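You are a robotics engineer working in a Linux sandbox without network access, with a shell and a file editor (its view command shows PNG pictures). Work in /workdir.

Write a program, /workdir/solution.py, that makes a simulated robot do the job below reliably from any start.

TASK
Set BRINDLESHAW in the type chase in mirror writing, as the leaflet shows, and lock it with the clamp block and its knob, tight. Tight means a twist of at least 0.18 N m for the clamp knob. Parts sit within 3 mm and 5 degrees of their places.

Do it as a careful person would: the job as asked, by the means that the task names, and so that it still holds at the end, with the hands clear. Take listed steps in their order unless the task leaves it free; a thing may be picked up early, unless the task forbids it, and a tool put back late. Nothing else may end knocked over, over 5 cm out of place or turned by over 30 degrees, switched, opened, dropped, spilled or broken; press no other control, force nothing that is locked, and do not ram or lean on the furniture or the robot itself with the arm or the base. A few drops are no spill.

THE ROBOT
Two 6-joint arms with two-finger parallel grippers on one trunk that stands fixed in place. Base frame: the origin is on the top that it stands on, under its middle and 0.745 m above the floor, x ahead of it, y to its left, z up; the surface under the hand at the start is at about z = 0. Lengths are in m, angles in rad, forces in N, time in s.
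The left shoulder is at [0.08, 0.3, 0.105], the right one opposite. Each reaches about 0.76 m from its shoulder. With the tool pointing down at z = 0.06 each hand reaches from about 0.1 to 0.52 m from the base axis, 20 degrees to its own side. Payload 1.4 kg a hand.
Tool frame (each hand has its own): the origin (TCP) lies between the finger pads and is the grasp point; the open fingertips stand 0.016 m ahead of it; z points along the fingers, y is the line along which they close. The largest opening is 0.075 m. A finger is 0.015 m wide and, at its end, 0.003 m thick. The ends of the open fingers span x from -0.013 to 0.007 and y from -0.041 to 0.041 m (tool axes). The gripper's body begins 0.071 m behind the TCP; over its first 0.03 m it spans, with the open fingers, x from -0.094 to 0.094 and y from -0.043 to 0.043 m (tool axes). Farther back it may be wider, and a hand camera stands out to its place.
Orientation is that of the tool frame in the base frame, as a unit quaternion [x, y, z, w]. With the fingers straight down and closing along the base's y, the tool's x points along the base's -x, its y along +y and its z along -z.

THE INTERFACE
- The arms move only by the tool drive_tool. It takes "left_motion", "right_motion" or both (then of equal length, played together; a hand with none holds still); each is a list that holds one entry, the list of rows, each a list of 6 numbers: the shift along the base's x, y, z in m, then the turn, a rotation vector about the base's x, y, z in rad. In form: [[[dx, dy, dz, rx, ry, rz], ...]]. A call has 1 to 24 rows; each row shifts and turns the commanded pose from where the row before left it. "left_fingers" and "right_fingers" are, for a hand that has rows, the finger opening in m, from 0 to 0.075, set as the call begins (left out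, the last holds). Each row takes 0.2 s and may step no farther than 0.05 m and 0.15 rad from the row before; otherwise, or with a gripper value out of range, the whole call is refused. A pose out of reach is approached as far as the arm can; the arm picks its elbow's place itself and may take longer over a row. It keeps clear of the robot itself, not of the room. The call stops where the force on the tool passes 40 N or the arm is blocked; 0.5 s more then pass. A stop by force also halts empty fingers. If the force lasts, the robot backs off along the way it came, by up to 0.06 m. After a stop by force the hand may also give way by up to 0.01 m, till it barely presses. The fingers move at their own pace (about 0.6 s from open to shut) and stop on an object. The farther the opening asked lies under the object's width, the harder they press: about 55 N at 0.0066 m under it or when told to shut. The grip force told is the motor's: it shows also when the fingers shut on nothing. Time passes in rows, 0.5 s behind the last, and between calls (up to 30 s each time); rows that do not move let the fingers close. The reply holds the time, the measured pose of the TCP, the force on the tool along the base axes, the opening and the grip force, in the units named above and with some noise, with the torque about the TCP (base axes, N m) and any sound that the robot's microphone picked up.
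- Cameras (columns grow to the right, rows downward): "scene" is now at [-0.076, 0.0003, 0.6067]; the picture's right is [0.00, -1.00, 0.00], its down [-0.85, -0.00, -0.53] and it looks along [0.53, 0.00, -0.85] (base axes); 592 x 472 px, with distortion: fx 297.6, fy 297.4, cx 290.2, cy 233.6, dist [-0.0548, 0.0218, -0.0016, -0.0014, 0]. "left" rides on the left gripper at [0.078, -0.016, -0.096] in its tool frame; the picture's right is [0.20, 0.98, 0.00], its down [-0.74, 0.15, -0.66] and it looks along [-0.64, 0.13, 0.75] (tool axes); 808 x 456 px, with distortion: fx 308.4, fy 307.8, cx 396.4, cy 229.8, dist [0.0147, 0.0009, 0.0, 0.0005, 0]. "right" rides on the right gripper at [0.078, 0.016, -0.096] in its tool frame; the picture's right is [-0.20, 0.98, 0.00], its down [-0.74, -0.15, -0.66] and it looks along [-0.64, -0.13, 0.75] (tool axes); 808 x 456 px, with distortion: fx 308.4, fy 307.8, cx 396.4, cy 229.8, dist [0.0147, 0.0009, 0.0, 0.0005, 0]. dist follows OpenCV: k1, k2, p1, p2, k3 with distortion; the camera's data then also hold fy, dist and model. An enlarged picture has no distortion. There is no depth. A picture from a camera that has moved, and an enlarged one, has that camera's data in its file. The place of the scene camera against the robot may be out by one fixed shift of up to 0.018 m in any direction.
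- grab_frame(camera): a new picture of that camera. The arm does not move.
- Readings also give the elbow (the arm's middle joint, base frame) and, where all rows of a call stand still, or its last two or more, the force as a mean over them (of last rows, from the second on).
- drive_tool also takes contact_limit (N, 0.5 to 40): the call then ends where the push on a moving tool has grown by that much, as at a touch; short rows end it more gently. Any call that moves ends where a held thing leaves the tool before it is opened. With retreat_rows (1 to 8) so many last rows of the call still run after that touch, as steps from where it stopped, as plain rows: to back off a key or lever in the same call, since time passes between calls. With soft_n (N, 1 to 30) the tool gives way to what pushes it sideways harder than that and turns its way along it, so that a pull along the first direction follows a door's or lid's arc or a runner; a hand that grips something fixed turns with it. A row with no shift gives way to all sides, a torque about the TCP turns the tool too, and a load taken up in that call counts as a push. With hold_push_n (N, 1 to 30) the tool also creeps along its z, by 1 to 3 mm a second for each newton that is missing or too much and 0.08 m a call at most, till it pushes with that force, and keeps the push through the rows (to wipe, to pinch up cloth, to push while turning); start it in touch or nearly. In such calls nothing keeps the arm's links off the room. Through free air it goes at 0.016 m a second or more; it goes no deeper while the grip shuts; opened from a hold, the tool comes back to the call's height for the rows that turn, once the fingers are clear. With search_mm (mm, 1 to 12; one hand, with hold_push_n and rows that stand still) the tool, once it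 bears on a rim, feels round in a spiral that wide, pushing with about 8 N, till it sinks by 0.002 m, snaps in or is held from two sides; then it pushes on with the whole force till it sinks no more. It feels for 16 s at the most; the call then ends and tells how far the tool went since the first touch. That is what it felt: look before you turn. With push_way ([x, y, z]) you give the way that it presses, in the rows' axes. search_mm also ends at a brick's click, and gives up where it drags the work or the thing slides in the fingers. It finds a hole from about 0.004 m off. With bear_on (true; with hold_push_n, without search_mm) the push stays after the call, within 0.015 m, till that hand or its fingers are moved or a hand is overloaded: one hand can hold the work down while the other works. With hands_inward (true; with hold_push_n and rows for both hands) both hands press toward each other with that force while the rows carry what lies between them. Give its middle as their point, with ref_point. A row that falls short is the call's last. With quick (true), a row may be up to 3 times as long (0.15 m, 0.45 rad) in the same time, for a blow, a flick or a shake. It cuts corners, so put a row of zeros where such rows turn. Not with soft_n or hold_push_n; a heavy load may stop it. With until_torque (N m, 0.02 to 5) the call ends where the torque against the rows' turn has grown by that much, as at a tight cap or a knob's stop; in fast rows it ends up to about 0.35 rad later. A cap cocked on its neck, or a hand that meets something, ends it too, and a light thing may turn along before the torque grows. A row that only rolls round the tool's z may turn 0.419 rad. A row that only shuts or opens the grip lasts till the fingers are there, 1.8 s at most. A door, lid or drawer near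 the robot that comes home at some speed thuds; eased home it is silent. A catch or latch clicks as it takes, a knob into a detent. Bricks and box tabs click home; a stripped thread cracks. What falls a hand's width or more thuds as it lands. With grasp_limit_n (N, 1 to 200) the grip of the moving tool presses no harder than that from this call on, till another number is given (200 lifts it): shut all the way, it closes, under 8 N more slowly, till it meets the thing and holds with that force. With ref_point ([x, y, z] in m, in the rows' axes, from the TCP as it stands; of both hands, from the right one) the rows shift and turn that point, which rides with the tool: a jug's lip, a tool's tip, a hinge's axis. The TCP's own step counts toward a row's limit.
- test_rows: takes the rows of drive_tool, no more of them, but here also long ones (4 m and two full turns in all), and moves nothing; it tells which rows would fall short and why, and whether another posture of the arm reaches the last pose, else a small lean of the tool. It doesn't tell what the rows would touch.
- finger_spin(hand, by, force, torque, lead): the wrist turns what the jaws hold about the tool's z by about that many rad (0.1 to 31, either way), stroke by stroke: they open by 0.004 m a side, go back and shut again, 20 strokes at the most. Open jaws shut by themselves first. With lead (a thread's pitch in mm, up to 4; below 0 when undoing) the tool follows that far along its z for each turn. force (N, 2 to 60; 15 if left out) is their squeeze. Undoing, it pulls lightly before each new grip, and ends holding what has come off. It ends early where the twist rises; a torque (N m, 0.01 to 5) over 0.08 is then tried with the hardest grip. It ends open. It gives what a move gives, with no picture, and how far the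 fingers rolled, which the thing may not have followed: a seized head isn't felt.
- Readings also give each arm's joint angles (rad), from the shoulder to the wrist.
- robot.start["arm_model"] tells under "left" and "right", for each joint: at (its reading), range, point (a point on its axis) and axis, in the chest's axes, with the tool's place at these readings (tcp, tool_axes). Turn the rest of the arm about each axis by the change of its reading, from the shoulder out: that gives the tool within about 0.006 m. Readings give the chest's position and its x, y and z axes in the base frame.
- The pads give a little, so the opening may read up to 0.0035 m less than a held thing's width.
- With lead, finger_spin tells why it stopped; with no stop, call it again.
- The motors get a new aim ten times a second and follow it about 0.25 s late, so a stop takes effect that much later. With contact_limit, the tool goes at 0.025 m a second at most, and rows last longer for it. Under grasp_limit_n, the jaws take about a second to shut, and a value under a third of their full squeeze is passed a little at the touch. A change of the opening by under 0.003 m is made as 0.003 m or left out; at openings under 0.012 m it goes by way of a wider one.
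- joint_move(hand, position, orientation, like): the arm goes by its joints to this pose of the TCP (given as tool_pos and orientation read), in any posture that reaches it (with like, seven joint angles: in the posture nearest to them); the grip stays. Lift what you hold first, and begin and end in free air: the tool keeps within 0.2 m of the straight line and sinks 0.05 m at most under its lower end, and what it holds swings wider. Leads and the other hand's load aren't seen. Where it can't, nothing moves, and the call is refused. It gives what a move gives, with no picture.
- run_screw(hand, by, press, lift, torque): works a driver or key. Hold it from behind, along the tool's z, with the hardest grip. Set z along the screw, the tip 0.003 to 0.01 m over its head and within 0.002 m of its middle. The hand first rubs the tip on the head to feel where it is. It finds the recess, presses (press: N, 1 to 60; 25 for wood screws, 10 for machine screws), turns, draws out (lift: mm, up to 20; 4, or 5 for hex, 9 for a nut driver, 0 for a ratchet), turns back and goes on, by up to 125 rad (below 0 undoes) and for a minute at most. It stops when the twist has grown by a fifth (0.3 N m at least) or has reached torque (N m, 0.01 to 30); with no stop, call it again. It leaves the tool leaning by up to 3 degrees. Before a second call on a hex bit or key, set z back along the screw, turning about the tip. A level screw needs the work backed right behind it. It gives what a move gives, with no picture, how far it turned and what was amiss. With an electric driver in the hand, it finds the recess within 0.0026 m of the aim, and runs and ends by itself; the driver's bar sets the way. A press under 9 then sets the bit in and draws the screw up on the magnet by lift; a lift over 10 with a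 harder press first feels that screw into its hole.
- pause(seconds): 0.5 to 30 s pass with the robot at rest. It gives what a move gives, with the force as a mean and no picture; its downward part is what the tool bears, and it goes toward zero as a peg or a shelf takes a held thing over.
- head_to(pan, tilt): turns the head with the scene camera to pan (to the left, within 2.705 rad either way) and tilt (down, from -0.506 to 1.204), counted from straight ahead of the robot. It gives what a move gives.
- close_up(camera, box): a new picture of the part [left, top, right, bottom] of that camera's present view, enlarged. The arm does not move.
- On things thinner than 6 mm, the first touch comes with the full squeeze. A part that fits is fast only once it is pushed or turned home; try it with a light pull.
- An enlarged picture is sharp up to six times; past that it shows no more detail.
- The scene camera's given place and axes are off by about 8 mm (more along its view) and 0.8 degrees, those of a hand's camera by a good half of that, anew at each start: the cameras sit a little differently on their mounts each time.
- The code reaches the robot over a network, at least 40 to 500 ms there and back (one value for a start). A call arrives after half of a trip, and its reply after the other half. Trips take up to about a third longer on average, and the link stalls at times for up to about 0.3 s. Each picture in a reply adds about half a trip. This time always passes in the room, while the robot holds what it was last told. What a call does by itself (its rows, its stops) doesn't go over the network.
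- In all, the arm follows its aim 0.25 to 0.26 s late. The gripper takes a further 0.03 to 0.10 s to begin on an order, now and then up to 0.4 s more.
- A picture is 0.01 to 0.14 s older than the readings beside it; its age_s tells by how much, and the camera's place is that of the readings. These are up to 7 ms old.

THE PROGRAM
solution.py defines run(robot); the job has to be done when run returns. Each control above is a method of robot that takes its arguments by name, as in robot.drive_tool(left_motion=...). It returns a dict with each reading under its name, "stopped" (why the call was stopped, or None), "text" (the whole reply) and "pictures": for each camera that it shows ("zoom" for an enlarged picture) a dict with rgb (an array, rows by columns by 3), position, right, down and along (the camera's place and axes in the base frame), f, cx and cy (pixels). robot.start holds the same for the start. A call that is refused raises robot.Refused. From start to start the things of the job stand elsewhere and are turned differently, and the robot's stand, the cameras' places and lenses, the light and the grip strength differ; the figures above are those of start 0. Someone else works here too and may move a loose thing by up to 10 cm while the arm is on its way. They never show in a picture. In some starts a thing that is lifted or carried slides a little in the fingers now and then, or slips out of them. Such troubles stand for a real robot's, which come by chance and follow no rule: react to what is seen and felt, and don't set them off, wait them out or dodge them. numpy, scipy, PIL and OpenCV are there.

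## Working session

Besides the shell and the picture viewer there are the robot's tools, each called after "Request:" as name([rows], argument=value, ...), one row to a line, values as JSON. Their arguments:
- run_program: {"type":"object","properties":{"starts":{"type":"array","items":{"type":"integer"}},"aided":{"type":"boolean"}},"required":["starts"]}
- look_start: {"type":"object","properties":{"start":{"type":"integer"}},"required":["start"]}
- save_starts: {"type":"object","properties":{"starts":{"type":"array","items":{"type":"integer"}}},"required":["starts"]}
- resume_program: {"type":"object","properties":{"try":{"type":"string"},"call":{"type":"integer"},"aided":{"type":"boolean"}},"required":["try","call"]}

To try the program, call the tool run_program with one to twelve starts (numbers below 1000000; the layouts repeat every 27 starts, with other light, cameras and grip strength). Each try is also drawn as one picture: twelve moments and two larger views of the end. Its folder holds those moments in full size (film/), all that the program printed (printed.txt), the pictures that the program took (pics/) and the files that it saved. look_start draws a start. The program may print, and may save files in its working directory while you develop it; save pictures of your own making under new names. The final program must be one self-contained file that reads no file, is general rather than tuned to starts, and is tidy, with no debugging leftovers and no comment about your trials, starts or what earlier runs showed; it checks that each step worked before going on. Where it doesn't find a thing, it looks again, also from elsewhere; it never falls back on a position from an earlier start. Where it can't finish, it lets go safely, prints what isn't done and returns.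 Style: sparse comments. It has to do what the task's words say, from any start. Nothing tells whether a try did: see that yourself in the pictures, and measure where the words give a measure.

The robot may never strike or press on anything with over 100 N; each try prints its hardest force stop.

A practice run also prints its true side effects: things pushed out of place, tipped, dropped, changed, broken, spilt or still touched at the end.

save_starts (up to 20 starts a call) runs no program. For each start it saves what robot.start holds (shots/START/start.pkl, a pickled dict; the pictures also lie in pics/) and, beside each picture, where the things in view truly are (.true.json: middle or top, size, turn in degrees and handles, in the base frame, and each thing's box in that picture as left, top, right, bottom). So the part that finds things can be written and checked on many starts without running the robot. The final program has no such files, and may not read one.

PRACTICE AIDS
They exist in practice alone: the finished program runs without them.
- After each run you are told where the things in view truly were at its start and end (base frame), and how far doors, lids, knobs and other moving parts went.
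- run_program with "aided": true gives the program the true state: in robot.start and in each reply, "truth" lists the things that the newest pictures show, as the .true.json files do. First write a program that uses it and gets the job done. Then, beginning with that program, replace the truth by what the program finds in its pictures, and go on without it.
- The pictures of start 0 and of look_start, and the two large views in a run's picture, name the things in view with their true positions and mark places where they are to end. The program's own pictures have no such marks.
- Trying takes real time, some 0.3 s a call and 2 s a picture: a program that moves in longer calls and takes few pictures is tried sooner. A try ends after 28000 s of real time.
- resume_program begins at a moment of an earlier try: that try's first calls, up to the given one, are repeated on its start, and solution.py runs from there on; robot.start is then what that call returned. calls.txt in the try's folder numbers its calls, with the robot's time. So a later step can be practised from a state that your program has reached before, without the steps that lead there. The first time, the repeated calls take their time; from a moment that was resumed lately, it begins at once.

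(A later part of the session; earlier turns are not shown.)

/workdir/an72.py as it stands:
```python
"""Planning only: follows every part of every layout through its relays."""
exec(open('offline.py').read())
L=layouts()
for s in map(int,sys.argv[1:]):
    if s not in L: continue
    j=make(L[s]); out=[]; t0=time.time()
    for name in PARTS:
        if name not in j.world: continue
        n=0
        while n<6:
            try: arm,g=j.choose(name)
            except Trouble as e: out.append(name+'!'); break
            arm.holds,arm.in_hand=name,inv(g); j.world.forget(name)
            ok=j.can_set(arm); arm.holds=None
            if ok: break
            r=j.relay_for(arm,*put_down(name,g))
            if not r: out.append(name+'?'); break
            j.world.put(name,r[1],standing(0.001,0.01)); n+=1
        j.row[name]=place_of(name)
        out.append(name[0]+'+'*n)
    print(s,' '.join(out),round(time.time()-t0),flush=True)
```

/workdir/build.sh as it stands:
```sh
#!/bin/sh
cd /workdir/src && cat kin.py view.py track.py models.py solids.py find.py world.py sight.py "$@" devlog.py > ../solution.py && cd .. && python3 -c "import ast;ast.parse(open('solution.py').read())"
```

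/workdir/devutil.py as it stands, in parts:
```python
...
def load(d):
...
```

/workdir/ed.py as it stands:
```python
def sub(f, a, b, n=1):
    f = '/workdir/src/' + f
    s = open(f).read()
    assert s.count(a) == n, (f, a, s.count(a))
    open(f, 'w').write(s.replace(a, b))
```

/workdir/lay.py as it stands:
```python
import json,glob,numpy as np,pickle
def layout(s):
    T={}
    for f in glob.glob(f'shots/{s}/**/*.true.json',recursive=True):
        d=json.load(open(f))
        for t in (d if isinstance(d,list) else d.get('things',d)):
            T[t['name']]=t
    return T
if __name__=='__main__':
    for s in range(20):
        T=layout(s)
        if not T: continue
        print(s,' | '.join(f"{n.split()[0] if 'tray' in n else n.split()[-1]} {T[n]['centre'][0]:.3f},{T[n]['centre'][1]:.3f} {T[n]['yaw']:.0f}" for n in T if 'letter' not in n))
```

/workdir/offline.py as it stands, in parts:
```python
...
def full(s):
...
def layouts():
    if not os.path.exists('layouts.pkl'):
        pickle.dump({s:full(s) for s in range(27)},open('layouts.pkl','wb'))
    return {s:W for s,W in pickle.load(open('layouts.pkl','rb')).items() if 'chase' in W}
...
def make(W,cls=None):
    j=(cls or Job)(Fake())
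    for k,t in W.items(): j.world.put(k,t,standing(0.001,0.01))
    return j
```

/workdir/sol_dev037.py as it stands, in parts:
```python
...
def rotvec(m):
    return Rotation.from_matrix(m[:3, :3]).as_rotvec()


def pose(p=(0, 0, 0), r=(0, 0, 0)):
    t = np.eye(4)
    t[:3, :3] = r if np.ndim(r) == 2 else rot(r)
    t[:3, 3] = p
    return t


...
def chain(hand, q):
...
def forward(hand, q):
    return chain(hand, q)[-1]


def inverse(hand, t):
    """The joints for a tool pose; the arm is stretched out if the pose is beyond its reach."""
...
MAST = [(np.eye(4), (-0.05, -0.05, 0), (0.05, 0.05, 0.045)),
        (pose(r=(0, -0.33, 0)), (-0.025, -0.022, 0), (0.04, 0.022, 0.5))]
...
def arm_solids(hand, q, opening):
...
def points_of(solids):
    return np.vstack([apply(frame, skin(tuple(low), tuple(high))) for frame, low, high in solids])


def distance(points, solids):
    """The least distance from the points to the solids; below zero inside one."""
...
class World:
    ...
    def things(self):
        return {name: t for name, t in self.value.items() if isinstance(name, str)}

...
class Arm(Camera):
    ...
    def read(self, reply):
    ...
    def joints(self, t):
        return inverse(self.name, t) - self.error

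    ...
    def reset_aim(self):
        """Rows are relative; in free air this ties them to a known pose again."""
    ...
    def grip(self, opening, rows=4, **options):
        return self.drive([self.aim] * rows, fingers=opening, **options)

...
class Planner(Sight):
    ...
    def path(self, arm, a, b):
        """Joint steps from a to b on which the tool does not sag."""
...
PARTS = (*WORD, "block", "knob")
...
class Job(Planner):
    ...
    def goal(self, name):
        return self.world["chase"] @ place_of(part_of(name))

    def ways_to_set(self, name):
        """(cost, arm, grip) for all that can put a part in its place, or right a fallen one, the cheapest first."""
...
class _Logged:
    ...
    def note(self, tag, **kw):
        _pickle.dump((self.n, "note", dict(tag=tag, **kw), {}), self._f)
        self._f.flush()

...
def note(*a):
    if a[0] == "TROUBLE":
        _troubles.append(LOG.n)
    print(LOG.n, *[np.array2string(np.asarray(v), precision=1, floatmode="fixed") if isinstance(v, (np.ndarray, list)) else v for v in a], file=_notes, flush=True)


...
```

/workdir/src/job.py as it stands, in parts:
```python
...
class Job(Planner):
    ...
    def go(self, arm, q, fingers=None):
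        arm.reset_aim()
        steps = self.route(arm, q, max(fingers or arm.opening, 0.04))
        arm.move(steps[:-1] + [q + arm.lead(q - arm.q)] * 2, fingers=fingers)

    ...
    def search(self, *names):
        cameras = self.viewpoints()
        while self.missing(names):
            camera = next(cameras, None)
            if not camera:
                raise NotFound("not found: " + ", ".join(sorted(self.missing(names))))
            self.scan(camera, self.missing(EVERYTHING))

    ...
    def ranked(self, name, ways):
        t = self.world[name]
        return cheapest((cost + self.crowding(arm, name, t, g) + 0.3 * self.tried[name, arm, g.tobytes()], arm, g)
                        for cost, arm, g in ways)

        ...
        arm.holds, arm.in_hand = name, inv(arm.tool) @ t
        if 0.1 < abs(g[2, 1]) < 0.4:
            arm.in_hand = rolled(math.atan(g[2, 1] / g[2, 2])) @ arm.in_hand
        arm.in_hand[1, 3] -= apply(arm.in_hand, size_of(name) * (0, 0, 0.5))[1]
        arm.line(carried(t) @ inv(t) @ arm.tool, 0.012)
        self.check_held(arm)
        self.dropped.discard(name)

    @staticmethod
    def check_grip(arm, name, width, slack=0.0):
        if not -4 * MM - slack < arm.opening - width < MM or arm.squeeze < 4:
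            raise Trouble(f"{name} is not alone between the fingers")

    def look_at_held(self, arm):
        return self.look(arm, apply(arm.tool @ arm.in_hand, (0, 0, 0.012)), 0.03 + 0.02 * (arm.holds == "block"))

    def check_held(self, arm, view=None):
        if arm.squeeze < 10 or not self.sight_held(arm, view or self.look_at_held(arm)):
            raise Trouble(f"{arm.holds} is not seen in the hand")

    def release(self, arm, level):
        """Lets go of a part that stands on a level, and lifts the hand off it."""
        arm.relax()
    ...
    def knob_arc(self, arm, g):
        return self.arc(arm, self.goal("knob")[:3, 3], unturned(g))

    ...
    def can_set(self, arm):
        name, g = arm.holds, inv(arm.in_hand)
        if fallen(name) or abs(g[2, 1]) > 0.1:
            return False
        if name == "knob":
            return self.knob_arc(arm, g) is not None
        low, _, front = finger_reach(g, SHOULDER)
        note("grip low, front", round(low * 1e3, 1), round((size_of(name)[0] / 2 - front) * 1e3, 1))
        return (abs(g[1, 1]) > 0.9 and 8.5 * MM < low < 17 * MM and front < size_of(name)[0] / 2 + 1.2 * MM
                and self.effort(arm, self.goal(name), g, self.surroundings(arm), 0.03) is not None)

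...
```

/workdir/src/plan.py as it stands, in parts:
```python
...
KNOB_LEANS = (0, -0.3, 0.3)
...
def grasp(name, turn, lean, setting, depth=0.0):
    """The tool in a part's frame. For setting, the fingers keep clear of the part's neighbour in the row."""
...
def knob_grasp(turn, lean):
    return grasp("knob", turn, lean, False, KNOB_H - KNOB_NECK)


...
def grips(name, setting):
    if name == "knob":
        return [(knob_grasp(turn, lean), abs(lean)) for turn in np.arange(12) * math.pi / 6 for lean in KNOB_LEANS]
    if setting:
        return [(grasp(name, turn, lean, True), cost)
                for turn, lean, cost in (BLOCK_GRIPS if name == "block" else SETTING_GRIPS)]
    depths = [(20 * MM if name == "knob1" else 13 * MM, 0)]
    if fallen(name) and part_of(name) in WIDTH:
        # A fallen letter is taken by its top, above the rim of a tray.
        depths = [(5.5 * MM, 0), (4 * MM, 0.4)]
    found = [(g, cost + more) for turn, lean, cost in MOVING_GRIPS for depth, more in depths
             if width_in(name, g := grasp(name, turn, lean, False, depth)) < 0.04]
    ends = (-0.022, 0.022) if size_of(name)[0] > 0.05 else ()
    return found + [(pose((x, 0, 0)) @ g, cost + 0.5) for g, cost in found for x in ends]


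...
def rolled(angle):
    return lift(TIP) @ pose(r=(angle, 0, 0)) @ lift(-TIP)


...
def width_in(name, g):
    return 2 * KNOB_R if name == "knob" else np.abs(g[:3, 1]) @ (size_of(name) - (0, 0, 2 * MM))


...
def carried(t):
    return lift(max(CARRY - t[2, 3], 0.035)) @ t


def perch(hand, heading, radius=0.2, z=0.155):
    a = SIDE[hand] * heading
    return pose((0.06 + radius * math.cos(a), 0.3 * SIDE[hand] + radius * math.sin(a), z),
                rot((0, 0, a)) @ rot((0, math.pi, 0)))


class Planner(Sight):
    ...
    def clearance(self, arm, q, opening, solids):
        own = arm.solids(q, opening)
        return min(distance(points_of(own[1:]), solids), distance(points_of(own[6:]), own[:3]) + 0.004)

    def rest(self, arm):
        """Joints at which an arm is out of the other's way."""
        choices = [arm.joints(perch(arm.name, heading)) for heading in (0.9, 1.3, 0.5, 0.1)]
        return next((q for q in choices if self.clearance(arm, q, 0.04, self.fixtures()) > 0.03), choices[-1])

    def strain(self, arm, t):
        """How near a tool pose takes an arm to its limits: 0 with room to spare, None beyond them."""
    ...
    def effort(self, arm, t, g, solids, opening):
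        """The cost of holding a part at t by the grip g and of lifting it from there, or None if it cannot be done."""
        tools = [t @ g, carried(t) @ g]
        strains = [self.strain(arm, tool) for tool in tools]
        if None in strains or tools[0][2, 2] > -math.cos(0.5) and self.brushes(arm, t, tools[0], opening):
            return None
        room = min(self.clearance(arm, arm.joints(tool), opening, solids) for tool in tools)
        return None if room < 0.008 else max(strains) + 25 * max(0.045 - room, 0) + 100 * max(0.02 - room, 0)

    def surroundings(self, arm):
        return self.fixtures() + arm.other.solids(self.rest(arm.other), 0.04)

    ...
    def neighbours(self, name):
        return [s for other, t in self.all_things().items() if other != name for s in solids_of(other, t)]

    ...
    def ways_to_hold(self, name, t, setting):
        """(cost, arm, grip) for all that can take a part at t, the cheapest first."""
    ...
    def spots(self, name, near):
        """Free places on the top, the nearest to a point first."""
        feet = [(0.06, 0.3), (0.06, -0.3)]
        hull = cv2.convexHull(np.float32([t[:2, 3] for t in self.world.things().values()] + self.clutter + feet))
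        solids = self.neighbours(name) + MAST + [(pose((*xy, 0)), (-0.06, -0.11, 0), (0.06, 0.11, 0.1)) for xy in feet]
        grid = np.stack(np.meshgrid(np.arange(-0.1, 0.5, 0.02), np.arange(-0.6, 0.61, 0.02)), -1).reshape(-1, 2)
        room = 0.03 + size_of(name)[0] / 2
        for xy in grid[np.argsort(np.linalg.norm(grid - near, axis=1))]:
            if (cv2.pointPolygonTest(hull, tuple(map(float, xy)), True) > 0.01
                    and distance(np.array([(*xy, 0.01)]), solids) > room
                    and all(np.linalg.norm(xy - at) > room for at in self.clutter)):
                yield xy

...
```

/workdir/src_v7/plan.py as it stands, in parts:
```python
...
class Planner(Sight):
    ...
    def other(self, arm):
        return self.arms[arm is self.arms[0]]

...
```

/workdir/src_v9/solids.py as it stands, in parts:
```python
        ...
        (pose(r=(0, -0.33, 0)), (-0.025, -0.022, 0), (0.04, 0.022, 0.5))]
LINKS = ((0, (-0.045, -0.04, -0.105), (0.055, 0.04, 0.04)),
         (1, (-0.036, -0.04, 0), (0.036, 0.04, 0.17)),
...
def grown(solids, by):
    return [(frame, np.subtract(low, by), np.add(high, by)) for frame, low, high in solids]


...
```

View /workdir/v/a.png

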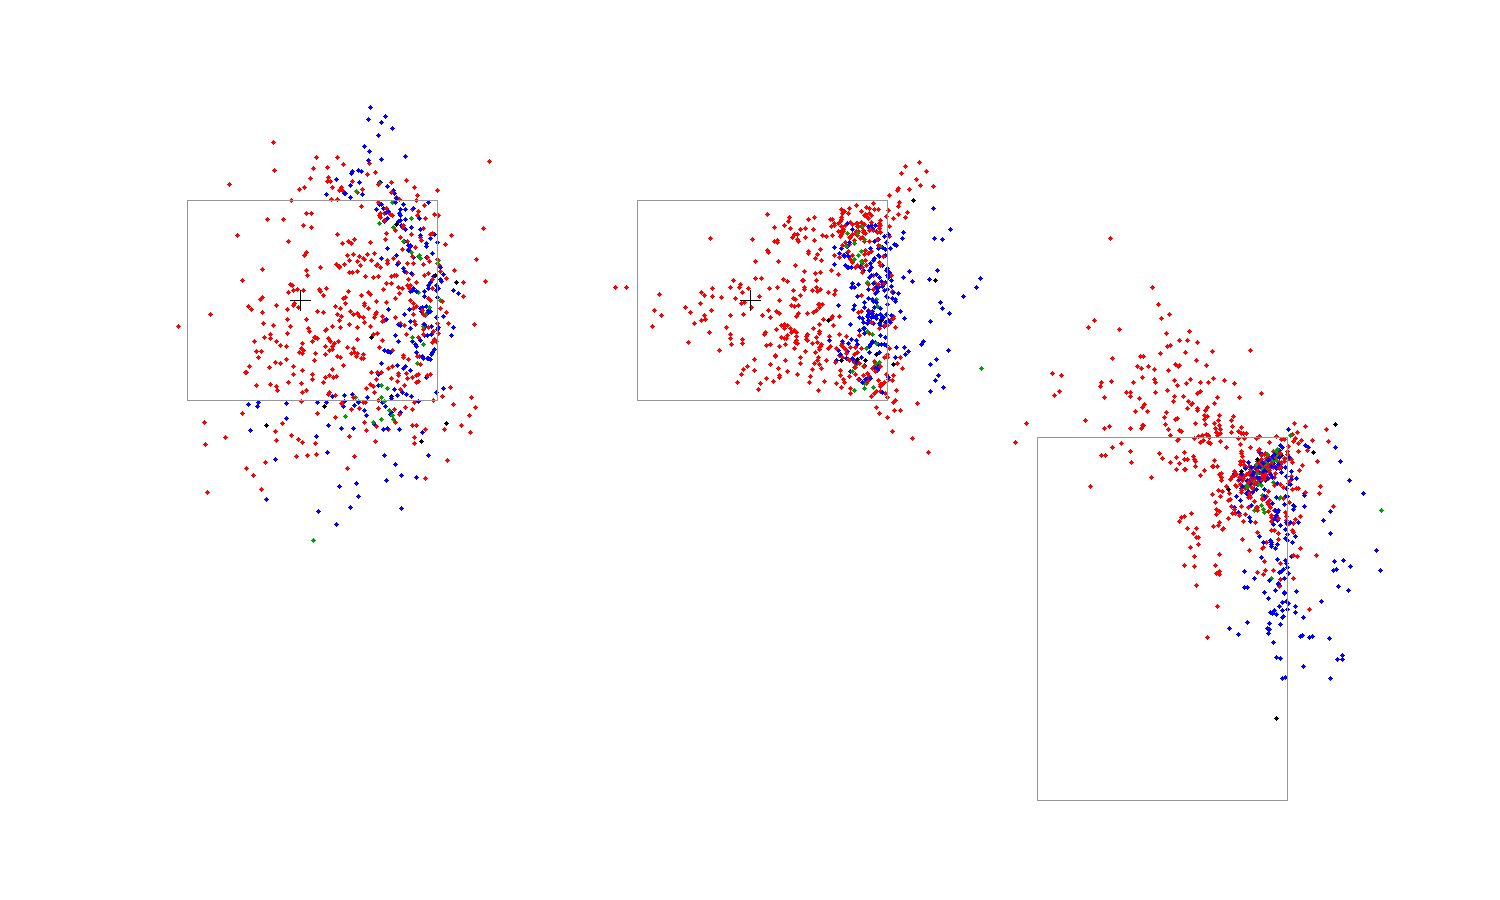

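```bash
cd /workdir && cat > an84.py <<'EOF'
from offline import *
from scipy.optimize import least_squares
S=pickle.load(open('bound.pkl','rb'))
F=np.array([chain('left',q) for op,t,q in S]); OP=np.array([s[0] for s in S])
def unit(n):
    p=np.stack(np.meshgrid(*[np.linspace(0,1,k) for k in n]),-1).reshape(-1,3); return p[((p==0)|(p==1)).any(1)]
def hand(p):
    s=OP/2; z=0*s
    B=[((-0.078+z,-0.034+z,-0.15+z),(-0.01+z,0.034+z,-0.08+z)),
       ((-0.094+z,-p['by']+z,-0.101+z),(p['bx']+z,p['by']+z,p['bz']+z)),
       ((0.01+z,-p['cy']+z,p['cz0']+z),(p['cx']+z,p['cy']+z,p['cz1']+z)),
       ((p['fx0']+z,-s*p['fk']-p['fy'],-0.08+z),(p['fx1']+z,s*p['fk']+p['fy'],p['fz']+z)),
       ((-0.04+z,-s-0.016,-0.035+z),(0.007+z,s+0.016,-0.008+z)),
       ((-0.018+z,-s-0.007,-0.008+z),(0.007+z,s+0.007,0.016+z))]
    N=[(3,3,4),(4,4,3),(4,3,3),(3,5,3),(3,4,2),(2,3,2)]
    out=[]
    for (lo,hi),n in zip(B,N):
        lo=np.array(lo).T; hi=np.array(hi).T
        out.append(lo[:,None]+(hi-lo)[:,None]*unit(n))
    P=np.concatenate(out,1)
    ids=np.concatenate([np.full(o.shape[1],k+6) for k,o in enumerate(out)])
    return np.einsum('nij,nkj->nki',F[:,6,:3,:3],P)+F[:,6,None,:3,3],ids
def dist(P,fr,lo,hi):
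    p=np.einsum('nki,nij->nkj',P-fr[:,None,:3,3],fr[:,:3,:3]); o=np.maximum(np.array(lo)-p,p-np.array(hi))
    return np.linalg.norm(np.maximum(o,0),axis=2)+np.minimum(o.max(2),0)
FIX=np.tile(pose((0.06,0.3,0)),(len(S),1,1))
def model(p,detail=False):
    P,ids=hand(p)
    D=np.stack([dist(P,F[:,0],(-0.045,-p['y0'],-0.105),(p['x0'],p['y0'],p['z0'])),
       dist(P,F[:,1],(-p['x1'],-p['y1'],0),(p['x1'],p['y1'],0.17)),
       dist(P,FIX,(-p['px'],-p['py'],0),(p['px'],p['py'],p['pz']))],1)
    if detail:
        k=D.reshape(len(S),-1).argmin(1); return D.min((1,2)),k//len(ids),ids[k%len(ids)]
    return D.min((1,2))
p0=dict(by=.045,bx=.01,bz=-.06,cy=.034,cz0=-.122,cz1=-.078,cx=.1,fx0=-.062,fx1=.007,fk=1,fy=.034,fz=-.035,y0=.04,x0=.055,z0=.04,x1=.036,y1=.04,px=.04,py=.1,pz=.03)
def fit(keys):
    def res(x):
        p=dict(p0,**dict(zip(keys,x[:-1])))
        return np.r_[(model(p)-x[-1])*1e3,[(v-p0[k])*(300 if k!='fk' else 5) for k,v in zip(keys,x)]]
    r=least_squares(res,[p0[k] for k in keys]+[0.005],loss='soft_l1',f_scale=3,diff_step=None,x_scale=0.01,max_nfev=40)
    p=dict(p0,**dict(zip(keys,r.x[:-1]))); d,j,k=model(p,True)
    print({k:round(p[k],4) for k in keys},'margin',round(r.x[-1],4)); print(np.percentile(d*1e3,[0,2,10,50,90,98,100]).round(1))
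    for a in range(3):
        for b in range(6,12):
            s=(j==a)&(k==b)
            if s.any(): print('  ',a,b,s.sum(),np.percentile(d[s]*1e3,[0,10,50,90,100]).round(0))
    return p
if __name__=='__main__':
    fit(['px','py','pz']); fit(['y0','x0','z0','x1','y1','px','py','pz']); fit(list(p0))
EOF
time python3 an84.py
```

```text
{'px': np.float64(0.048), 'py': np.float64(0.1091), 'pz': np.float64(0.0676)} margin -0.0101
[-37.7 -33.  -24.  -10.   -1.9   2.5   7.1]
   0 7 35 [-16. -12.  -7.  -3.   3.]
   0 8 191 [-38. -26.  -9.   0.   7.]
   0 9 147 [-23. -15.  -7.  -1.   3.]
   0 10 2 [-4. -4. -1.  2.  2.]
   0 11 1 [-4. -4. -4. -4. -4.]
   1 8 170 [-36. -30. -17.  -7.   2.]
   1 9 1 [-12. -12. -12. -12. -12.]
   2 8 4 [-31. -27. -17.  -8.  -5.]
   2 9 43 [-20. -16. -11.  -4.   1.]
   2 10 48 [-19. -15. -10.  -5.  -1.]
   2 11 41 [-16. -14.  -9.  -5.  -0.]
{'y0': np.float64(0.0397), 'x0': np.float64(0.0819), 'z0': np.float64(0.0405), 'x1': np.float64(0.1066), 'y1': np.float64(0.0293), 'px': np.float64(0.0648), 'py': np.float64(0.1334), 'pz': np.float64(0.0685)} margin -0.0253
[-39.4 -35.  -30.1 -25.3 -20.  -15.2  -8. ]
   0 6 2 [-27. -26. -22. -18. -17.]
   0 7 35 [-34. -31. -25. -20. -18.]
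   0 8 100 [-39. -37. -26. -16.  -8.]
   0 9 156 [-38. -30. -25. -20. -14.]
   0 10 9 [-26. -25. -25. -23. -22.]
   1 6 12 [-28. -26. -23. -15. -15.]
   1 7 43 [-29. -28. -25. -22. -14.]
   1 8 209 [-29. -29. -25. -20. -15.]
   1 9 9 [-29. -28. -24. -23. -23.]
   2 7 1 [-28. -28. -28. -28. -28.]
   2 8 1 [-34. -34. -34. -34. -34.]
   2 9 20 [-31. -30. -27. -21. -16.]
   2 10 44 [-31. -29. -25. -22. -20.]
   2 11 42 [-33. -31. -27. -22. -13.]
{'by': np.float64(0.0788), 'bx': np.float64(-0.0006), 'bz': np.float64(-0.0564), 'cy': np.float64(0.0362), 'cz0': np.float64(-0.1543), 'cz1': np.float64(-0.0904), 'cx': np.float64(0.1362), 'fx0': np.float64(-0.0254), 'fx1': np.float64(0.0249), 'fk': np.float64(1.139), 'fy': np.float64(0.0562), 'fz': np.float64(-0.0256), 'y0': np.float64(0.0353), 'x0': np.float64(0.0542), 'z0': np.float64(0.0446), 'x1': np.float64(0.0299), 'y1': np.float64(0.1412), 'px': np.float64(0.0676), 'py': np.float64(0.1373), 'pz': np.float64(0.0646)} margin -0.0275
[-35.2 -32.8 -30.  -27.7 -24.1 -20.7 -11. ]
   0 7 23 [-33. -30. -27. -24. -21.]
   0 8 44 [-35. -32. -28. -25. -21.]
   0 9 131 [-35. -32. -28. -24. -11.]
   1 8 373 [-30. -29. -28. -24. -11.]
   1 9 9 [-29. -29. -25. -22. -17.]
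   2 7 3 [-32. -31. -28. -28. -28.]
   2 8 1 [-31. -31. -31. -31. -31.]
   2 9 47 [-32. -32. -29. -25. -17.]
   2 10 22 [-31. -28. -27. -25. -24.]
   2 11 30 [-32. -30. -27. -20. -11.]
real	2m4.910s
user	2m0.902s
sys	0m7.672s
```

```bash
cd /workdir && cat > an85.py <<'EOF'
from offline import *
rows=[];ok=[]
FEET = [(pose((0.06, y, 0)), (-0.048, -0.109, 0), (0.048, 0.109, 0.068)) for y in (0.3, -0.3)]
for d in sorted(glob.glob('runs/0[2-3]*_start*')):
    if not os.path.exists(d+'/log.pkl') or '038' in d: continue
    with open(d+'/log.pkl','rb') as f:
        while True:
            try: n,name,args,r=pickle.load(f)
            except Exception: break
            if name!='drive_tool': continue
            for h,o in (('left','right'),('right','left')):
                if h+'_motion' not in args: continue
                q=np.delete(r[h+'_joint angles'],2); op=round(r[h+'_gripper_width'],3)
                stop="robot's body" in r['text']
                if r[h+'_tool_pos'][0]>0.22 and not stop: continue
                own=arm_solids(h,q,op); oth=arm_solids(o,np.delete(r[o+'_joint angles'],2),0.04)
                P=points_of(own[5:])
                per=[distance(points_of(own[6:]),own[:3]),distance(P,FEET),distance(P,MAST),distance(P,oth)]
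                (rows if stop else ok).append((d[5:],n,h,q,op,per,forward(h,q)))
for d,n,h,q,op,per,t in rows: print(d,n,h,op,np.round(np.array(per)*1e3).astype(int),t[:3,3])
for k in range(4):
    print(k)
    ok.sort(key=lambda x:x[5][k]); seen=set()
    for d,n,h,q,op,per,t in ok:
        key=d
        if key in seen: continue
        seen.add(key); print('  ',d,n,h,op,np.round(np.array(per)*1e3).astype(int),t[:3,3])
        if len(seen)>9: break
EOF
time python3 an85.py
```

```text
020_start14 211 right 0.045 [ 21 -14  70 327] [ 0.076 -0.152  0.054]
020_start14 218 right 0.045 [ 21 -13  70 326] [ 0.078 -0.152  0.053]
020_start14 225 right 0.045 [ 21 -14  70 326] [ 0.077 -0.153  0.053]
020_start14 239 right 0.045 [ 31   1  58 321] [ 0.081 -0.152  0.041]
020_start14 247 right 0.045 [ 21 -13  71 326] [ 0.078 -0.152  0.053]
020_start14 259 right 0.045 [ 31   1  58 319] [ 0.082 -0.152  0.041]
020_start14 267 right 0.045 [ 21 -14  71 327] [ 0.077 -0.152  0.055]
020_start14 278 right 0.045 [ 34   1  50 314] [ 0.082 -0.152  0.038]
020_start6 722 right 0.053 [ 37  -7 331 602] [ 0.098 -0.45   0.03 ]
023_start2 712 left 0.045 [229  -7 134  11] [ 0.138 -0.237  0.06 ]
024_start0 536 left 0.02 [ 45  38  35 268] [0.094 0.133 0.075]
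024_start0 539 left 0.02 [ 49  39  35 269] [0.095 0.131 0.075]
024_start14 304 left 0.045 [ 29 -10  37 330] [0.072 0.147 0.03 ]
024_start14 923 right 0.052 [ 18 -11 306 570] [ 0.124 -0.415  0.048]
024_start7 160 left 0.045 [ 41  -4  47 319] [0.151 0.138 0.069]
027_start59 510 left 0.053 [  7  33 214 458] [0.176 0.307 0.078]
027_start59 520 left 0.053 [ -3  28 194 439] [0.179 0.285 0.058]
029_start96 410 left 0.033 [170 126  16 201] [0.126 0.004 0.054]
034_start3 461 right 0.052 [ 29  -6  27 300] [-0.013 -0.138  0.034]
036_start110 700 left 0.045 [234  -7 133  11] [ 0.138 -0.238  0.047]
036_start110 711 left 0.045 [232  -7 134  10] [ 0.138 -0.238  0.05 ]
036_start110 718 left 0.055 [255  -1 122   8] [ 0.139 -0.237  0.073]
036_start110 727 left 0.045 [229  -7 135  10] [ 0.138 -0.238  0.06 ]
036_start110 734 left 0.055 [256  -4 121   8] [ 0.138 -0.236  0.071]
036_start110 760 left 0.045 [232  -7 134  10] [ 0.138 -0.239  0.053]
036_start110 762 left 0.055 [232 -13 132   9] [ 0.137 -0.238  0.052]
036_start110 767 left 0.055 [257  -5 121   8] [ 0.138 -0.236  0.069]
037_start140 485 left 0.053 [  4  34 197 440] [0.177 0.288 0.077]
037_start140 493 left 0.053 [  3  27 195 439] [0.177 0.286 0.056]
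037_start140 499 left 0.053 [ -4  25 204 448] [0.175 0.298 0.077]
037_start140 508 left 0.053 [ -3  22 207 436] [0.177 0.285 0.067]
037_start140 515 left 0.053 [  3  32 223 467] [0.179 0.298 0.077]
0
   037_start140 501 left 0.063 [ -9  27 212 445] [0.174 0.297 0.096]
   027_start59 522 left 0.063 [ -6  37 216 437] [0.182 0.284 0.096]
   037_start154 159 right 0.02 [  3  31 231 468] [ 0.194 -0.294  0.04 ]
   036_start127 139 right 0.02 [  3  47 234 468] [ 0.192 -0.295  0.057]
   028_start73 139 right 0.02 [  3  33 231 468] [ 0.193 -0.295  0.043]
   024_start19 138 right 0.02 [  4  13 240 486] [ 0.185 -0.307  0.044]
   026_start34 572 left 0.063 [  5  50 211 446] [0.192 0.293 0.106]
   027_start65 399 right 0.045 [  5  20 284 551] [ 0.175 -0.434  0.046]
   036_start119 366 right 0.044 [  5  23 286 553] [ 0.177 -0.436  0.048]
   026_start40 348 left 0.026 [  6  32  53 267] [0.099 0.149 0.059]
1
   020_start14 213 right 0.055 [ 16 -16  71 327] [ 0.076 -0.153  0.053]
   024_start14 305 left 0.055 [ 24 -14  31 325] [0.072 0.147 0.03 ]
   020_start6 736 right 0.053 [ 28 -12 336 583] [ 0.108 -0.444  0.025]
   036_start110 750 left 0.055 [235 -12 133   9] [ 0.138 -0.238  0.044]
   023_start2 713 left 0.055 [229 -10 134  11] [ 0.138 -0.237  0.059]
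   034_start3 457 right 0.052 [ 26 -10  38 303] [-0.013 -0.142  0.043]
   026_start40 216 left 0.053 [ 24  -8 102 343] [0.163 0.216 0.022]
   037_start137 583 left 0.045 [231  -8 132  12] [ 0.138 -0.235  0.059]
   024_start7 161 left 0.055 [ 37  -6  43 315] [0.151 0.136 0.07 ]
   029_start93 229 left 0.034 [ 37  -5  47 317] [0.066 0.12  0.069]
2
   029_start84 1027 right 0.02 [ 27  -3   5 246] [ 0.071 -0.074  0.033]
   028_start72 463 right 0.053 [ 19   1   8 262] [ 0.058 -0.092  0.028]
   034_start18 637 right 0.026 [ 15  -2   8 254] [ 0.058 -0.092  0.026]
   036_start127 492 left 0.045 [133  81  10 135] [ 0.094 -0.022  0.03 ]
   024_start19 653 left 0.045 [133  79  10 134] [ 0.094 -0.022  0.029]
   037_start154 485 left 0.046 [133  80  10 135] [ 0.094 -0.022  0.029]
   028_start73 442 left 0.045 [135  80  11 134] [ 0.095 -0.023  0.029]
   028_start68 288 right 0.02 [121  64  12 264] [ 0.115 -0.085  0.043]
   020_start18 521 right 0.075 [ 75  56  16 260] [ 0.055 -0.09   0.101]
   029_start96 411 left 0.043 [169 121  16 196] [0.126 0.005 0.053]
3
   023_start2 717 left 0.045 [212   9 142   7] [ 0.137 -0.237  0.094]
   036_start110 772 left 0.045 [216   9 142   7] [ 0.138 -0.239  0.094]
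   037_start137 586 left 0.045 [237  -6 133  10] [ 0.139 -0.235  0.042]
   037_start164 597 left 0.055 [213   9 142  11] [ 0.139 -0.233  0.094]
   026_start27 138 right 0.02 [138  33 139  19] [0.162 0.206 0.086]
   024_start0 853 right 0.02 [170  25 128  20] [0.166 0.209 0.056]
   034_start6 254 left 0.075 [164  64 128  22] [ 0.118 -0.175  0.146]
   020_start6 273 left 0.02 [212  -1 100  22] [ 0.116 -0.171  0.056]
   036_start114 130 left 0.02 [216  -1  97  23] [ 0.115 -0.171  0.054]
   036_start108 583 right 0.02 [161  35 137  24] [0.166 0.208 0.077]
real	0m15.591s
user	0m15.593s
sys	0m0.152s
```

```bash
cd /workdir && cp -r src src_v10a && python3 - <<'EOF'
from ed import sub
sub('solids.py','''LINKS = ((0,''','''FEET = [(pose((0.06, y, 0)), (-0.048, -0.109, 0), (0.048, 0.109, 0.068)) for y in (0.3, -0.3)]
LINKS = ((0,''')
sub('plan.py','''    def rest(self, arm):''','''    @staticmethod
    def guard_room(arm, q, opening, solids):
        """The room around the hand as the robot reckons it, from the joints' readings alone."""
        own = arm_solids(arm.name, q, round(opening, 3))
        return distance(points_of(own[6:]), own[:3] + FEET + solids)

    def rest(self, arm):''')
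sub('plan.py','''        return None if room < 0.008 else max(strains) + 25 * max(0.045 - room, 0) + 100 * max(0.02 - room, 0)
''','''        if room < 0.008:
            return None
        guard = min(self.guard_room(arm, arm.joints(tool), opening, solids) for tool in tools)
        return max(strains) + 25 * max(0.045 - room, 0) + 100 * max(0.02 - room, 0) + 80 * max(0.006 - guard, 0)
''')
sub('plan.py','''        return [(knob_grasp(turn, lean), abs(lean)) for turn in np.arange(12) * math.pi / 6 for lean in KNOB_LEANS]
''','''        return [(knob_grasp(turn, lean), abs(lean)) for turn in np.arange(24) * math.pi / 12
                for lean in (*KNOB_LEANS, -0.55, 0.55)]
''')
sub('plan.py','''        feet = [(0.06, 0.3), (0.06, -0.3)]
        hull = cv2.convexHull(np.float32([t[:2, 3] for t in self.world.things().values()] + self.clutter + feet))
        solids = self.neighbours(name) + MAST + [(pose((*xy, 0)), (-0.06, -0.11, 0), (0.06, 0.11, 0.1)) for xy in feet]
''','''        things = [*self.world.things().values(), *(foot[0] for foot in FEET)]
        hull = cv2.convexHull(np.float32([t[:2, 3] for t in things] + self.clutter))
        solids = self.neighbours(name) + MAST + grown(FEET, 0.01)
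''')
sub('job.py','''            return self.knob_arc(arm, g) is not None''','''            return g[2, 2] < -0.9 and self.knob_arc(arm, g) is not None''')
EOF
cat > an86.py <<'EOF'
exec(open('offline.py').read())
L=layouts()
def opts(s,name,w):
    j=make(L[s])
    for arm in j.arms: j.world.value[arm.name,'offset']=np.radians([0,0,0,w,0,0.])
    t=j.world[name]
    print('layout',s,name,'wrist',w)
    for c,arm,g in j.ranked(name,j.ways_to_hold(name,t,False))[:7]:
        op=width_in(name,g)+0.016; so=j.surroundings(arm)
        tools=[t@g,carried(t)@g]
        print('   %.2f'%c,arm.name,rotvec(g).round(2),'tilt %.2f'%math.acos(-g[2,2]),'room',round(1e3*min(j.clearance(arm,arm.joints(x),op,so) for x in tools)),'guard',round(1e3*min(j.guard_room(arm,arm.joints(x),op,so) for x in tools)))
for w in (-5,0,5):
    opts(5,'knob',w); opts(2,'block',w)
EOF
time python3 an86.py
```

```text
layout 5 knob wrist -5
   3.39 left [-1.44 -2.49 -0.22] tilt 0.30 room 9 guard -2
   4.07 left [ 1.62 -2.12  0.46] tilt 0.55 room 10 guard -6
layout 2 block wrist -5
   3.39 left [ 2.97 -0.   -1.02] tilt 0.66 room 28 guard -4
   3.50 left [ 3.01 -0.   -0.9 ] tilt 0.58 room 20 guard -5
   6.31 left [-2.79  0.1   0.96] tilt 0.69 room 38 guard -1
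   6.36 left [ 2.79  0.1  -0.96] tilt 0.69 room 17 guard -13
   7.12 left [ 2.83  0.08 -0.84] tilt 0.61 room 10 guard -13
layout 5 knob wrist 0
   2.48 left [-1.44 -2.49 -0.22] tilt 0.30 room 9 guard 5
   2.77 left [ 1.62 -2.12  0.46] tilt 0.55 room 10 guard 6
layout 2 block wrist 0
   3.03 left [ 2.97 -0.   -1.02] tilt 0.66 room 28 guard 1
   3.16 left [ 3.01 -0.   -0.9 ] tilt 0.58 room 20 guard 0
   5.90 left [-2.79  0.1   0.96] tilt 0.69 room 38 guard 4
   6.08 left [ 2.79  0.1  -0.96] tilt 0.69 room 17 guard -9
   6.85 left [ 2.83  0.08 -0.84] tilt 0.61 room 10 guard -10
layout 5 knob wrist 5
   2.28 left [-1.44 -2.49 -0.22] tilt 0.30 room 9 guard 6
   2.46 left [ 1.62 -2.12  0.46] tilt 0.55 room 10 guard 13
layout 2 block wrist 5
   2.69 left [ 2.97 -0.   -1.02] tilt 0.66 room 28 guard 5
   2.82 left [ 3.01 -0.   -0.9 ] tilt 0.58 room 20 guard 4
   5.71 left [-2.79  0.1   0.96] tilt 0.69 room 38 guard 9
   5.82 left [ 2.79  0.1  -0.96] tilt 0.69 room 17 guard -6
   6.60 left [ 2.83  0.08 -0.84] tilt 0.61 room 10 guard -7
real	0m1.866s
user	0m1.926s
sys	0m0.124s
```

```bash
cd /workdir && cp src_v10a/plan.py /tmp/plan_old.py && python3 - <<'EOF'
from ed import sub
sub('plan.py','''        own = arm.solids(q, opening)
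        return min(distance(points_of(own[1:]), solids), distance(points_of(own[6:]), own[:3]) + 0.004)

    @staticmethod
    def guard_room(arm, q, opening, solids):
        """The room around the hand as the robot reckons it, from the joints' readings alone."""
        own = arm_solids(arm.name, q, round(opening, 3))
        return distance(points_of(own[6:]), own[:3] + FEET + solids)
''','''        """The room around an arm. The robot itself keeps the hand off its body, going by the joints' readings."""
        read = arm.solids(q - arm.error, opening)
        return min(distance(points_of(arm.solids(q, opening)[1:]), solids),
                   distance(points_of(read[6:]), read[:3] + FEET) + 0.015)
''')
sub('plan.py','''        if room < 0.008:
            return None
        guard = min(self.guard_room(arm, arm.joints(tool), opening, solids) for tool in tools)
        return max(strains) + 25 * max(0.045 - room, 0) + 100 * max(0.02 - room, 0) + 80 * max(0.006 - guard, 0)
''','''        return None if room < 0.008 else max(strains) + 25 * max(0.045 - room, 0) + 100 * max(0.02 - room, 0)
''')
EOF
cat > an87.py <<'EOF'
exec(open('offline.py').read())
L=layouts()
def best(j,name,t,setting):
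    if setting and name=='knob':
        w=j.ways_to_set(name)
    else: w=j.ways_to_hold(name,t,setting)
    return (round(w[0][0],1),len(w)) if w else None
for s in sorted(L)[int(sys.argv[1])::2]:
    j=make(L[s]); tight=[]
    for name in PARTS:
        if name in j.world:
            b=best(j,name,j.world[name],False)
            if not b or b[0]>0.9 or b[1]<8: tight.append((name,False,b))
        if name in ('B','I','H','W','block','knob'):
            b=best(j,name,j.goal(name),True)
            if not b or b[0]>0.9: tight.append((name,True,b))
    for name,setting,b in tight:
        out=[]
        for a in np.arange(6)*math.pi/3:
            j=make({k:pose((0.014*math.cos(a),0.014*math.sin(a),0))@t for k,t in L[s].items()})
            c=best(j,name,j.goal(name) if setting else j.world[name],setting); out.append(c[0] if c else '-')
        print(s,name,'set' if setting else 'take',b,*out,flush=True)
EOF
(python3 an87.py 0 > o0.txt & python3 an87.py 1 > o1.txt; wait); sort -n o0.txt o1.txt | sed 's/np.float64//'
```

```text
0 block set ((1.7), 5) 1.6 1.9 2.3 1.7 0.9 0.7
2 block take ((3.6), 6) 2.4 2.9 3.7 - 3.7 2.8
5 B set ((1.4), 5) 0.9 1.0 1.5 3.1 2.1 1.2
16 block take ((1.1), 74) 1.1 1.1 1.1 1.1 1.1 1.1
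19 block take ((1.2), 75) 0.7 0.8 1.4 2.1 1.7 1.2
22 B set ((1.2), 8) 0.7 0.8 1.4 2.1 1.4 0.8
23 N take ((1.4), 16) 0.6 0.8 2.2 2.4 1.8 0.7
26 knob set ((1.2), 72) 1.2 2.0 2.1 1.1 0.9 0.9
```

```bash
cd /workdir && cat > src/e16.py <<'EOF'


def run(robot):
    import pickle, re
    job = Job(robot)
    arm = job.arms[0] if job.arms[0].name == "left" else job.arms[1]
    for a in job.arms:
        job.world.value[a.name, "offset"] = np.zeros(6)
    block = pose((0.139, -0.247, 0), (0, 0, math.radians(60)))
    arm.reset_aim()
    out = []
    for heading in (0.9, 1.5, 0.3):
        job.go(arm.other, arm.other.joints(perch("right", heading)))
        for opening in (0.044, 0.032):
            arm.grip(opening, 6)
            for lean in (-0.58, -0.66, -0.75):
                for sway in (0, -0.2, 0.2):
                    res = []
                    for z in (0, 0.054):
                        g = pose((0.022, 0, 0)) @ grasp("block", 0, lean, False, 0.013) @ rolled(sway)
                        if (block @ g)[1, 2] > 0:
                            g = pose((0.022, 0, 0)) @ grasp("block", math.pi, lean, False, 0.013) @ rolled(sway)
                        ts = [pose((0.1, 0.25, 0.05)) @ block @ g] + [pose((d, 0, z)) @ block @ g for d in np.linspace(0.02, -0.046, 23)]
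                        rows, before = [], arm.commanded
                        for t in ts:
                            rows.append(np.r_[t[:3, 3] - before[:3, 3], rotvec(t[:3, :3] @ before[:3, :3].T)].tolist())
                            before = t
                        text = robot.test_rows(left_motion=[rows])["text"]
                        m = re.search(r"\(row (\d+): ([^;]*);", text)
                        if m:
                            k = int(m.group(1)) - 1
                            own = arm_solids("left", inverse("left", ts[k]), opening)
                            res.append((20 - 3 * (k - 1), m.group(2)[-6:], round(1e3 * distance(points_of(own[6:]), FEET)), round(1e3 * distance(points_of(own[6:]), arm.other.solids()))))
                        else:
                            res.append("ok")
                    note(heading, opening, lean, sway, *res)
EOF
./build.sh plan.py job.py e16.py
```

```text
(no output)
```

Request:
run_program(starts=[0], aided=true)

```text
start 0: the program ran to its end; ended at 74 s after 119 calls; force stops 0; side effects: none; picture: runs/039_start0/film.png
truly, at the start (base frame, m): type chase middle [0.193, 0.12, 0.02], turned -75.0 degrees; letter b type middle [0.209, -0.255, 0.016], turned -101.0 degrees; letter r type middle [0.389, 0.195, 0.016], turned -91.0 degrees; letter i type middle [0.336, 0.271, 0.016], turned -91.0 degrees; letter n type middle [0.219, -0.206, 0.016], turned -101.0 degrees; letter d type middle [0.272, -0.217, 0.016], turned -101.0 degrees; letter l type middle [0.262, -0.266, 0.016], turned -101.0 degrees; letter e type middle [0.391, 0.345, 0.016], turned -91.0 degrees; letter s type middle [0.282, -0.168, 0.016], turned -101.0 degrees; letter h type middle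 [0.39, 0.245, 0.016], turned -91.0 degrees; letter a type middle [0.337, 0.321, 0.016], turned -91.0 degrees; letter w type middle [0.336, 0.221, 0.016], turned -91.0 degrees; clamp block middle [0.419, -0.031, 0.011], turned 20.0 degrees; clamp knob middle [0.241, -0.074, 0.009], turned 82.0 degrees; letter t type middle [0.391, 0.295, 0.016], turned -91.0 degrees; left type tray middle [0.363, 0.27, 0.006], turned -91.0 degrees
truly, at the end (base frame, m): type chase middle [0.193, 0.12, 0.02], turned -75.0 degrees; letter b type middle [0.209, -0.255, 0.016], turned -101.0 degrees; letter r type middle [0.389, 0.195, 0.016], turned -91.0 degrees; letter i type middle [0.336, 0.271, 0.016], turned -91.0 degrees; letter n type middle [0.219, -0.206, 0.016], turned -101.0 degrees; letter d type middle [0.272, -0.217, 0.016], turned -101.0 degrees; letter l type middle [0.262, -0.266, 0.016], turned -101.0 degrees; letter e type middle [0.391, 0.345, 0.016], turned -91.0 degrees; letter s type middle [0.282, -0.168, 0.016], turned -101.0 degrees; letter h type middle [0.39, 0.245, 0.016], turned -91.0 degrees; letter a type middle [0.337, 0.321, 0.016], turned -91.0 degrees; letter w type middle [0.336, 0.221, 0.016], turned -91.0 degrees; clamp block middle [0.419, -0.031, 0.011], turned 20.0 degrees; clamp knob middle [0.241, -0.074, 0.009], turned 82.0 degrees; letter t type middle [0.391, 0.295, 0.016], turned -91.0 degrees; left type tray middle [0.363, 0.27, 0.006], turned -91.0 degrees
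real seconds 37 cpu 1 calls 119 troubles at []
```

```bash
cd /workdir && grep -v -E "route|reset" runs/039_start0/notes.txt | cut -c1-200
```

```text
6 0.9 0.044 -0.58 0 (-13, 's body', -14, 10) ok
8 0.9 0.044 -0.58 -0.2 (-4, 's body', -13, 7) (-31, 's body', -11, 8)
10 0.9 0.044 -0.58 0.2 (-22, 's body', -13, 13) (20, 'ulder)', 26, 49)
12 0.9 0.044 -0.66 0 (-16, 's body', -13, 15) ok
14 0.9 0.044 -0.66 -0.2 (-7, 's body', -15, 11) (-31, 's body', -11, 11)
16 0.9 0.044 -0.66 0.2 (-25, 's body', -16, 18) ok
18 0.9 0.044 -0.75 0 (-19, 's body', -12, 22) ok
20 0.9 0.044 -0.75 -0.2 (-10, 's body', -17, 18) (-28, 's body', -11, 15)
22 0.9 0.044 -0.75 0.2 (-25, 's body', -16, 28) ok
25 0.9 0.032 -0.58 0 (-19, 's body', -14, 5) ok
27 0.9 0.032 -0.58 -0.2 (-10, 's body', -13, 2) ok
29 0.9 0.032 -0.58 0.2 (-28, 's body', -14, 8) (20, 'ulder)', 31, 49)
31 0.9 0.032 -0.66 0 (-22, 's body', -13, 11) ok
33 0.9 0.032 -0.66 -0.2 (-13, 's body', -15, 8) ok
35 0.9 0.032 -0.66 0.2 (-28, 's body', -14, 16) ok
37 0.9 0.032 -0.75 0 (-22, 's body', -11, 20) ok
39 0.9 0.032 -0.75 -0.2 (-16, 's body', -16, 16) ok
41 0.9 0.032 -0.75 0.2 (-31, 's body', -17, 23) ok
45 1.5 0.044 -0.58 0 (-13, 's body', -14, 6) ok
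47 1.5 0.044 -0.58 -0.2 (-4, 's body', -13, 2) (-31, 's body', -11, 4)
49 1.5 0.044 -0.58 0.2 (-22, 's body', -13, 7) (20, 'ulder)', 26, 43)
51 1.5 0.044 -0.66 0 (-16, 's body', -13, 8) ok
53 1.5 0.044 -0.66 -0.2 (-7, 's body', -15, 8) (-31, 's body', -11, 9)
55 1.5 0.044 -0.66 0.2 (-25, 's body', -16, 12) ok
57 1.5 0.044 -0.75 0 (-19, 's body', -12, 15) ok
59 1.5 0.044 -0.75 -0.2 (-10, 's body', -17, 17) (-28, 's body', -11, 14)
61 1.5 0.044 -0.75 0.2 (-25, 's body', -16, 18) ok
64 1.5 0.032 -0.58 0 (-19, 's body', -14, 0) ok
66 1.5 0.032 -0.58 -0.2 (-10, 's body', -13, 1) ok
68 1.5 0.032 -0.58 0.2 (-28, 's body', -14, 4) (20, 'ulder)', 31, 42)
70 1.5 0.032 -0.66 0 (-22, 's body', -13, 4) ok
72 1.5 0.032 -0.66 -0.2 (-13, 's body', -15, 8) ok
74 1.5 0.032 -0.66 0.2 (-28, 's body', -14, 9) ok
76 1.5 0.032 -0.75 0 (-22, 's body', -11, 13) ok
78 1.5 0.032 -0.75 -0.2 (-16, 's body', -16, 16) ok
80 1.5 0.032 -0.75 0.2 (-31, 's body', -17, 12) ok
84 0.3 0.044 -0.58 0 (-13, 's body', -14, 8) ok
86 0.3 0.044 -0.58 -0.2 (-4, 's body', -13, 15) (-31, 's body', -11, 7)
88 0.3 0.044 -0.58 0.2 (-22, 's body', -13, 8) (20, 'ulder)', 26, 37)
90 0.3 0.044 -0.66 0 (-16, 's body', -13, 15) ok
92 0.3 0.044 -0.66 -0.2 (-7, 's body', -15, 22) (-31, 's body', -11, 15)
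94 0.3 0.044 -0.66 0.2 (-25, 's body', -16, 9) ok
96 0.3 0.044 -0.75 0 (-19, 's body', -12, 24) ok
98 0.3 0.044 -0.75 -0.2 (-10, 's body', -17, 31) (-28, 's body', -11, 25)
100 0.3 0.044 -0.75 0.2 (-25, 's body', -16, 18) ok
103 0.3 0.032 -0.58 0 (-13, 'er arm', -11, 8) ok
105 0.3 0.032 -0.58 -0.2 (-1, 'er arm', -8, 15) ok
107 0.3 0.032 -0.58 0.2 (-25, 's body', -11, 5) (20, 'ulder)', 31, 37)
109 0.3 0.032 -0.66 0 (-22, 's body', -13, 13) ok
111 0.3 0.032 -0.66 -0.2 (-13, 's body', -15, 20) ok
113 0.3 0.032 -0.66 0.2 (-28, 's body', -14, 7) ok
115 0.3 0.032 -0.75 0 (-22, 's body', -11, 23) ok
117 0.3 0.032 -0.75 -0.2 (-16, 's body', -16, 29) ok
119 0.3 0.032 -0.75 0.2 (-31, 's body', -17, 14) ok
```

```bash
cd /workdir && python3 - <<'EOF'
from ed import sub
sub('solids.py','(-0.048, -0.109, 0), (0.048, 0.109, 0.068))','(-0.041, -0.103, 0), (0.041, 0.103, 0.062))')
sub('plan.py','grown(FEET, 0.01)','grown(FEET, 0.015)')
EOF
(python3 an87.py 0 > o0.txt & python3 an87.py 1 > o1.txt; wait); sort -n o0.txt o1.txt | sed 's/np.float64//'; (python3 an72.py 0 1 2 3 4 5 6 7 8 9 11 12 13 > o0.txt & python3 an72.py 14 15 16 17 18 19 20 21 22 23 24 25 26 > o1.txt; wait); cat o0.txt o1.txt
```

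```text
0 block set ((1.7), 5) 1.6 1.9 2.3 1.7 0.8 0.6
2 block take ((2.8), 7) 2.4 2.3 2.8 3.7 3.5 2.7
5 B set ((1.4), 5) 0.9 1.0 1.5 3.1 2.1 1.2
16 block take ((1.1), 74) 1.1 1.1 1.1 1.1 1.1 1.1
19 block take ((1.2), 75) 0.7 0.8 1.4 2.1 1.7 1.2
22 B set ((1.2), 8) 0.7 0.8 1.4 2.1 1.4 0.8
23 N take ((1.4), 16) 0.6 0.8 2.2 2.4 1.8 0.7
26 knob set ((1.2), 72) 1.2 2.0 2.1 1.1 0.9 0.9
0 B R I N D L E S H A W b+ k 2
1 B R I N D L E S H A W b k 1
2 B R+ I+ N D L E+ S+ H+ A+ W+ b+ k 9
3 B R I N D L E S H A W b k 1
4 B R I N D L E S H A W b k 1
5 B R I N D L E S H A W b k 1
6 B R I N D L E S H A W b k 1
7 B R I+ N D L E S H A W b k 1
8 B R I N D L E S H A W b+ k 2
9 B R I N D L E S+ H A W b k 1
11 B R+ I+ N D L E+ S H+ A+ W b k 10
12 B R+ I+ N D L E+ S H A W b k 2
13 B R I N D L E S H A W b k 1
14 B R I N D L E S H A W b k 1
15 B R I+ N D L E+ S H A+ W b+ k 3
16 B R I N D+ L+ E+ S+ H A W b k 3
17 B R I N D L E S+ H A W b k 1
18 B R I N D L E S H A W b k 1
19 B R I N D L E+ S H A W b+ k 3
20 B R+ I N D L E S H A W b k 2
21 B R+ I N D L E S H A W b k 2
22 B R I N D L E S H A W b k 1
23 B R I N D L E S H A W b k 1
24 B R I N D L E S H A W b k 1
25 B R+ I+ N D L E S H+ A+ W+ b k 4
26 B R I N D L E S H A W b k 1
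```

```bash
cd /workdir && ./build.sh plan.py job.py && cp solution.py sol_dev040.py
```

```text
(no output)
```

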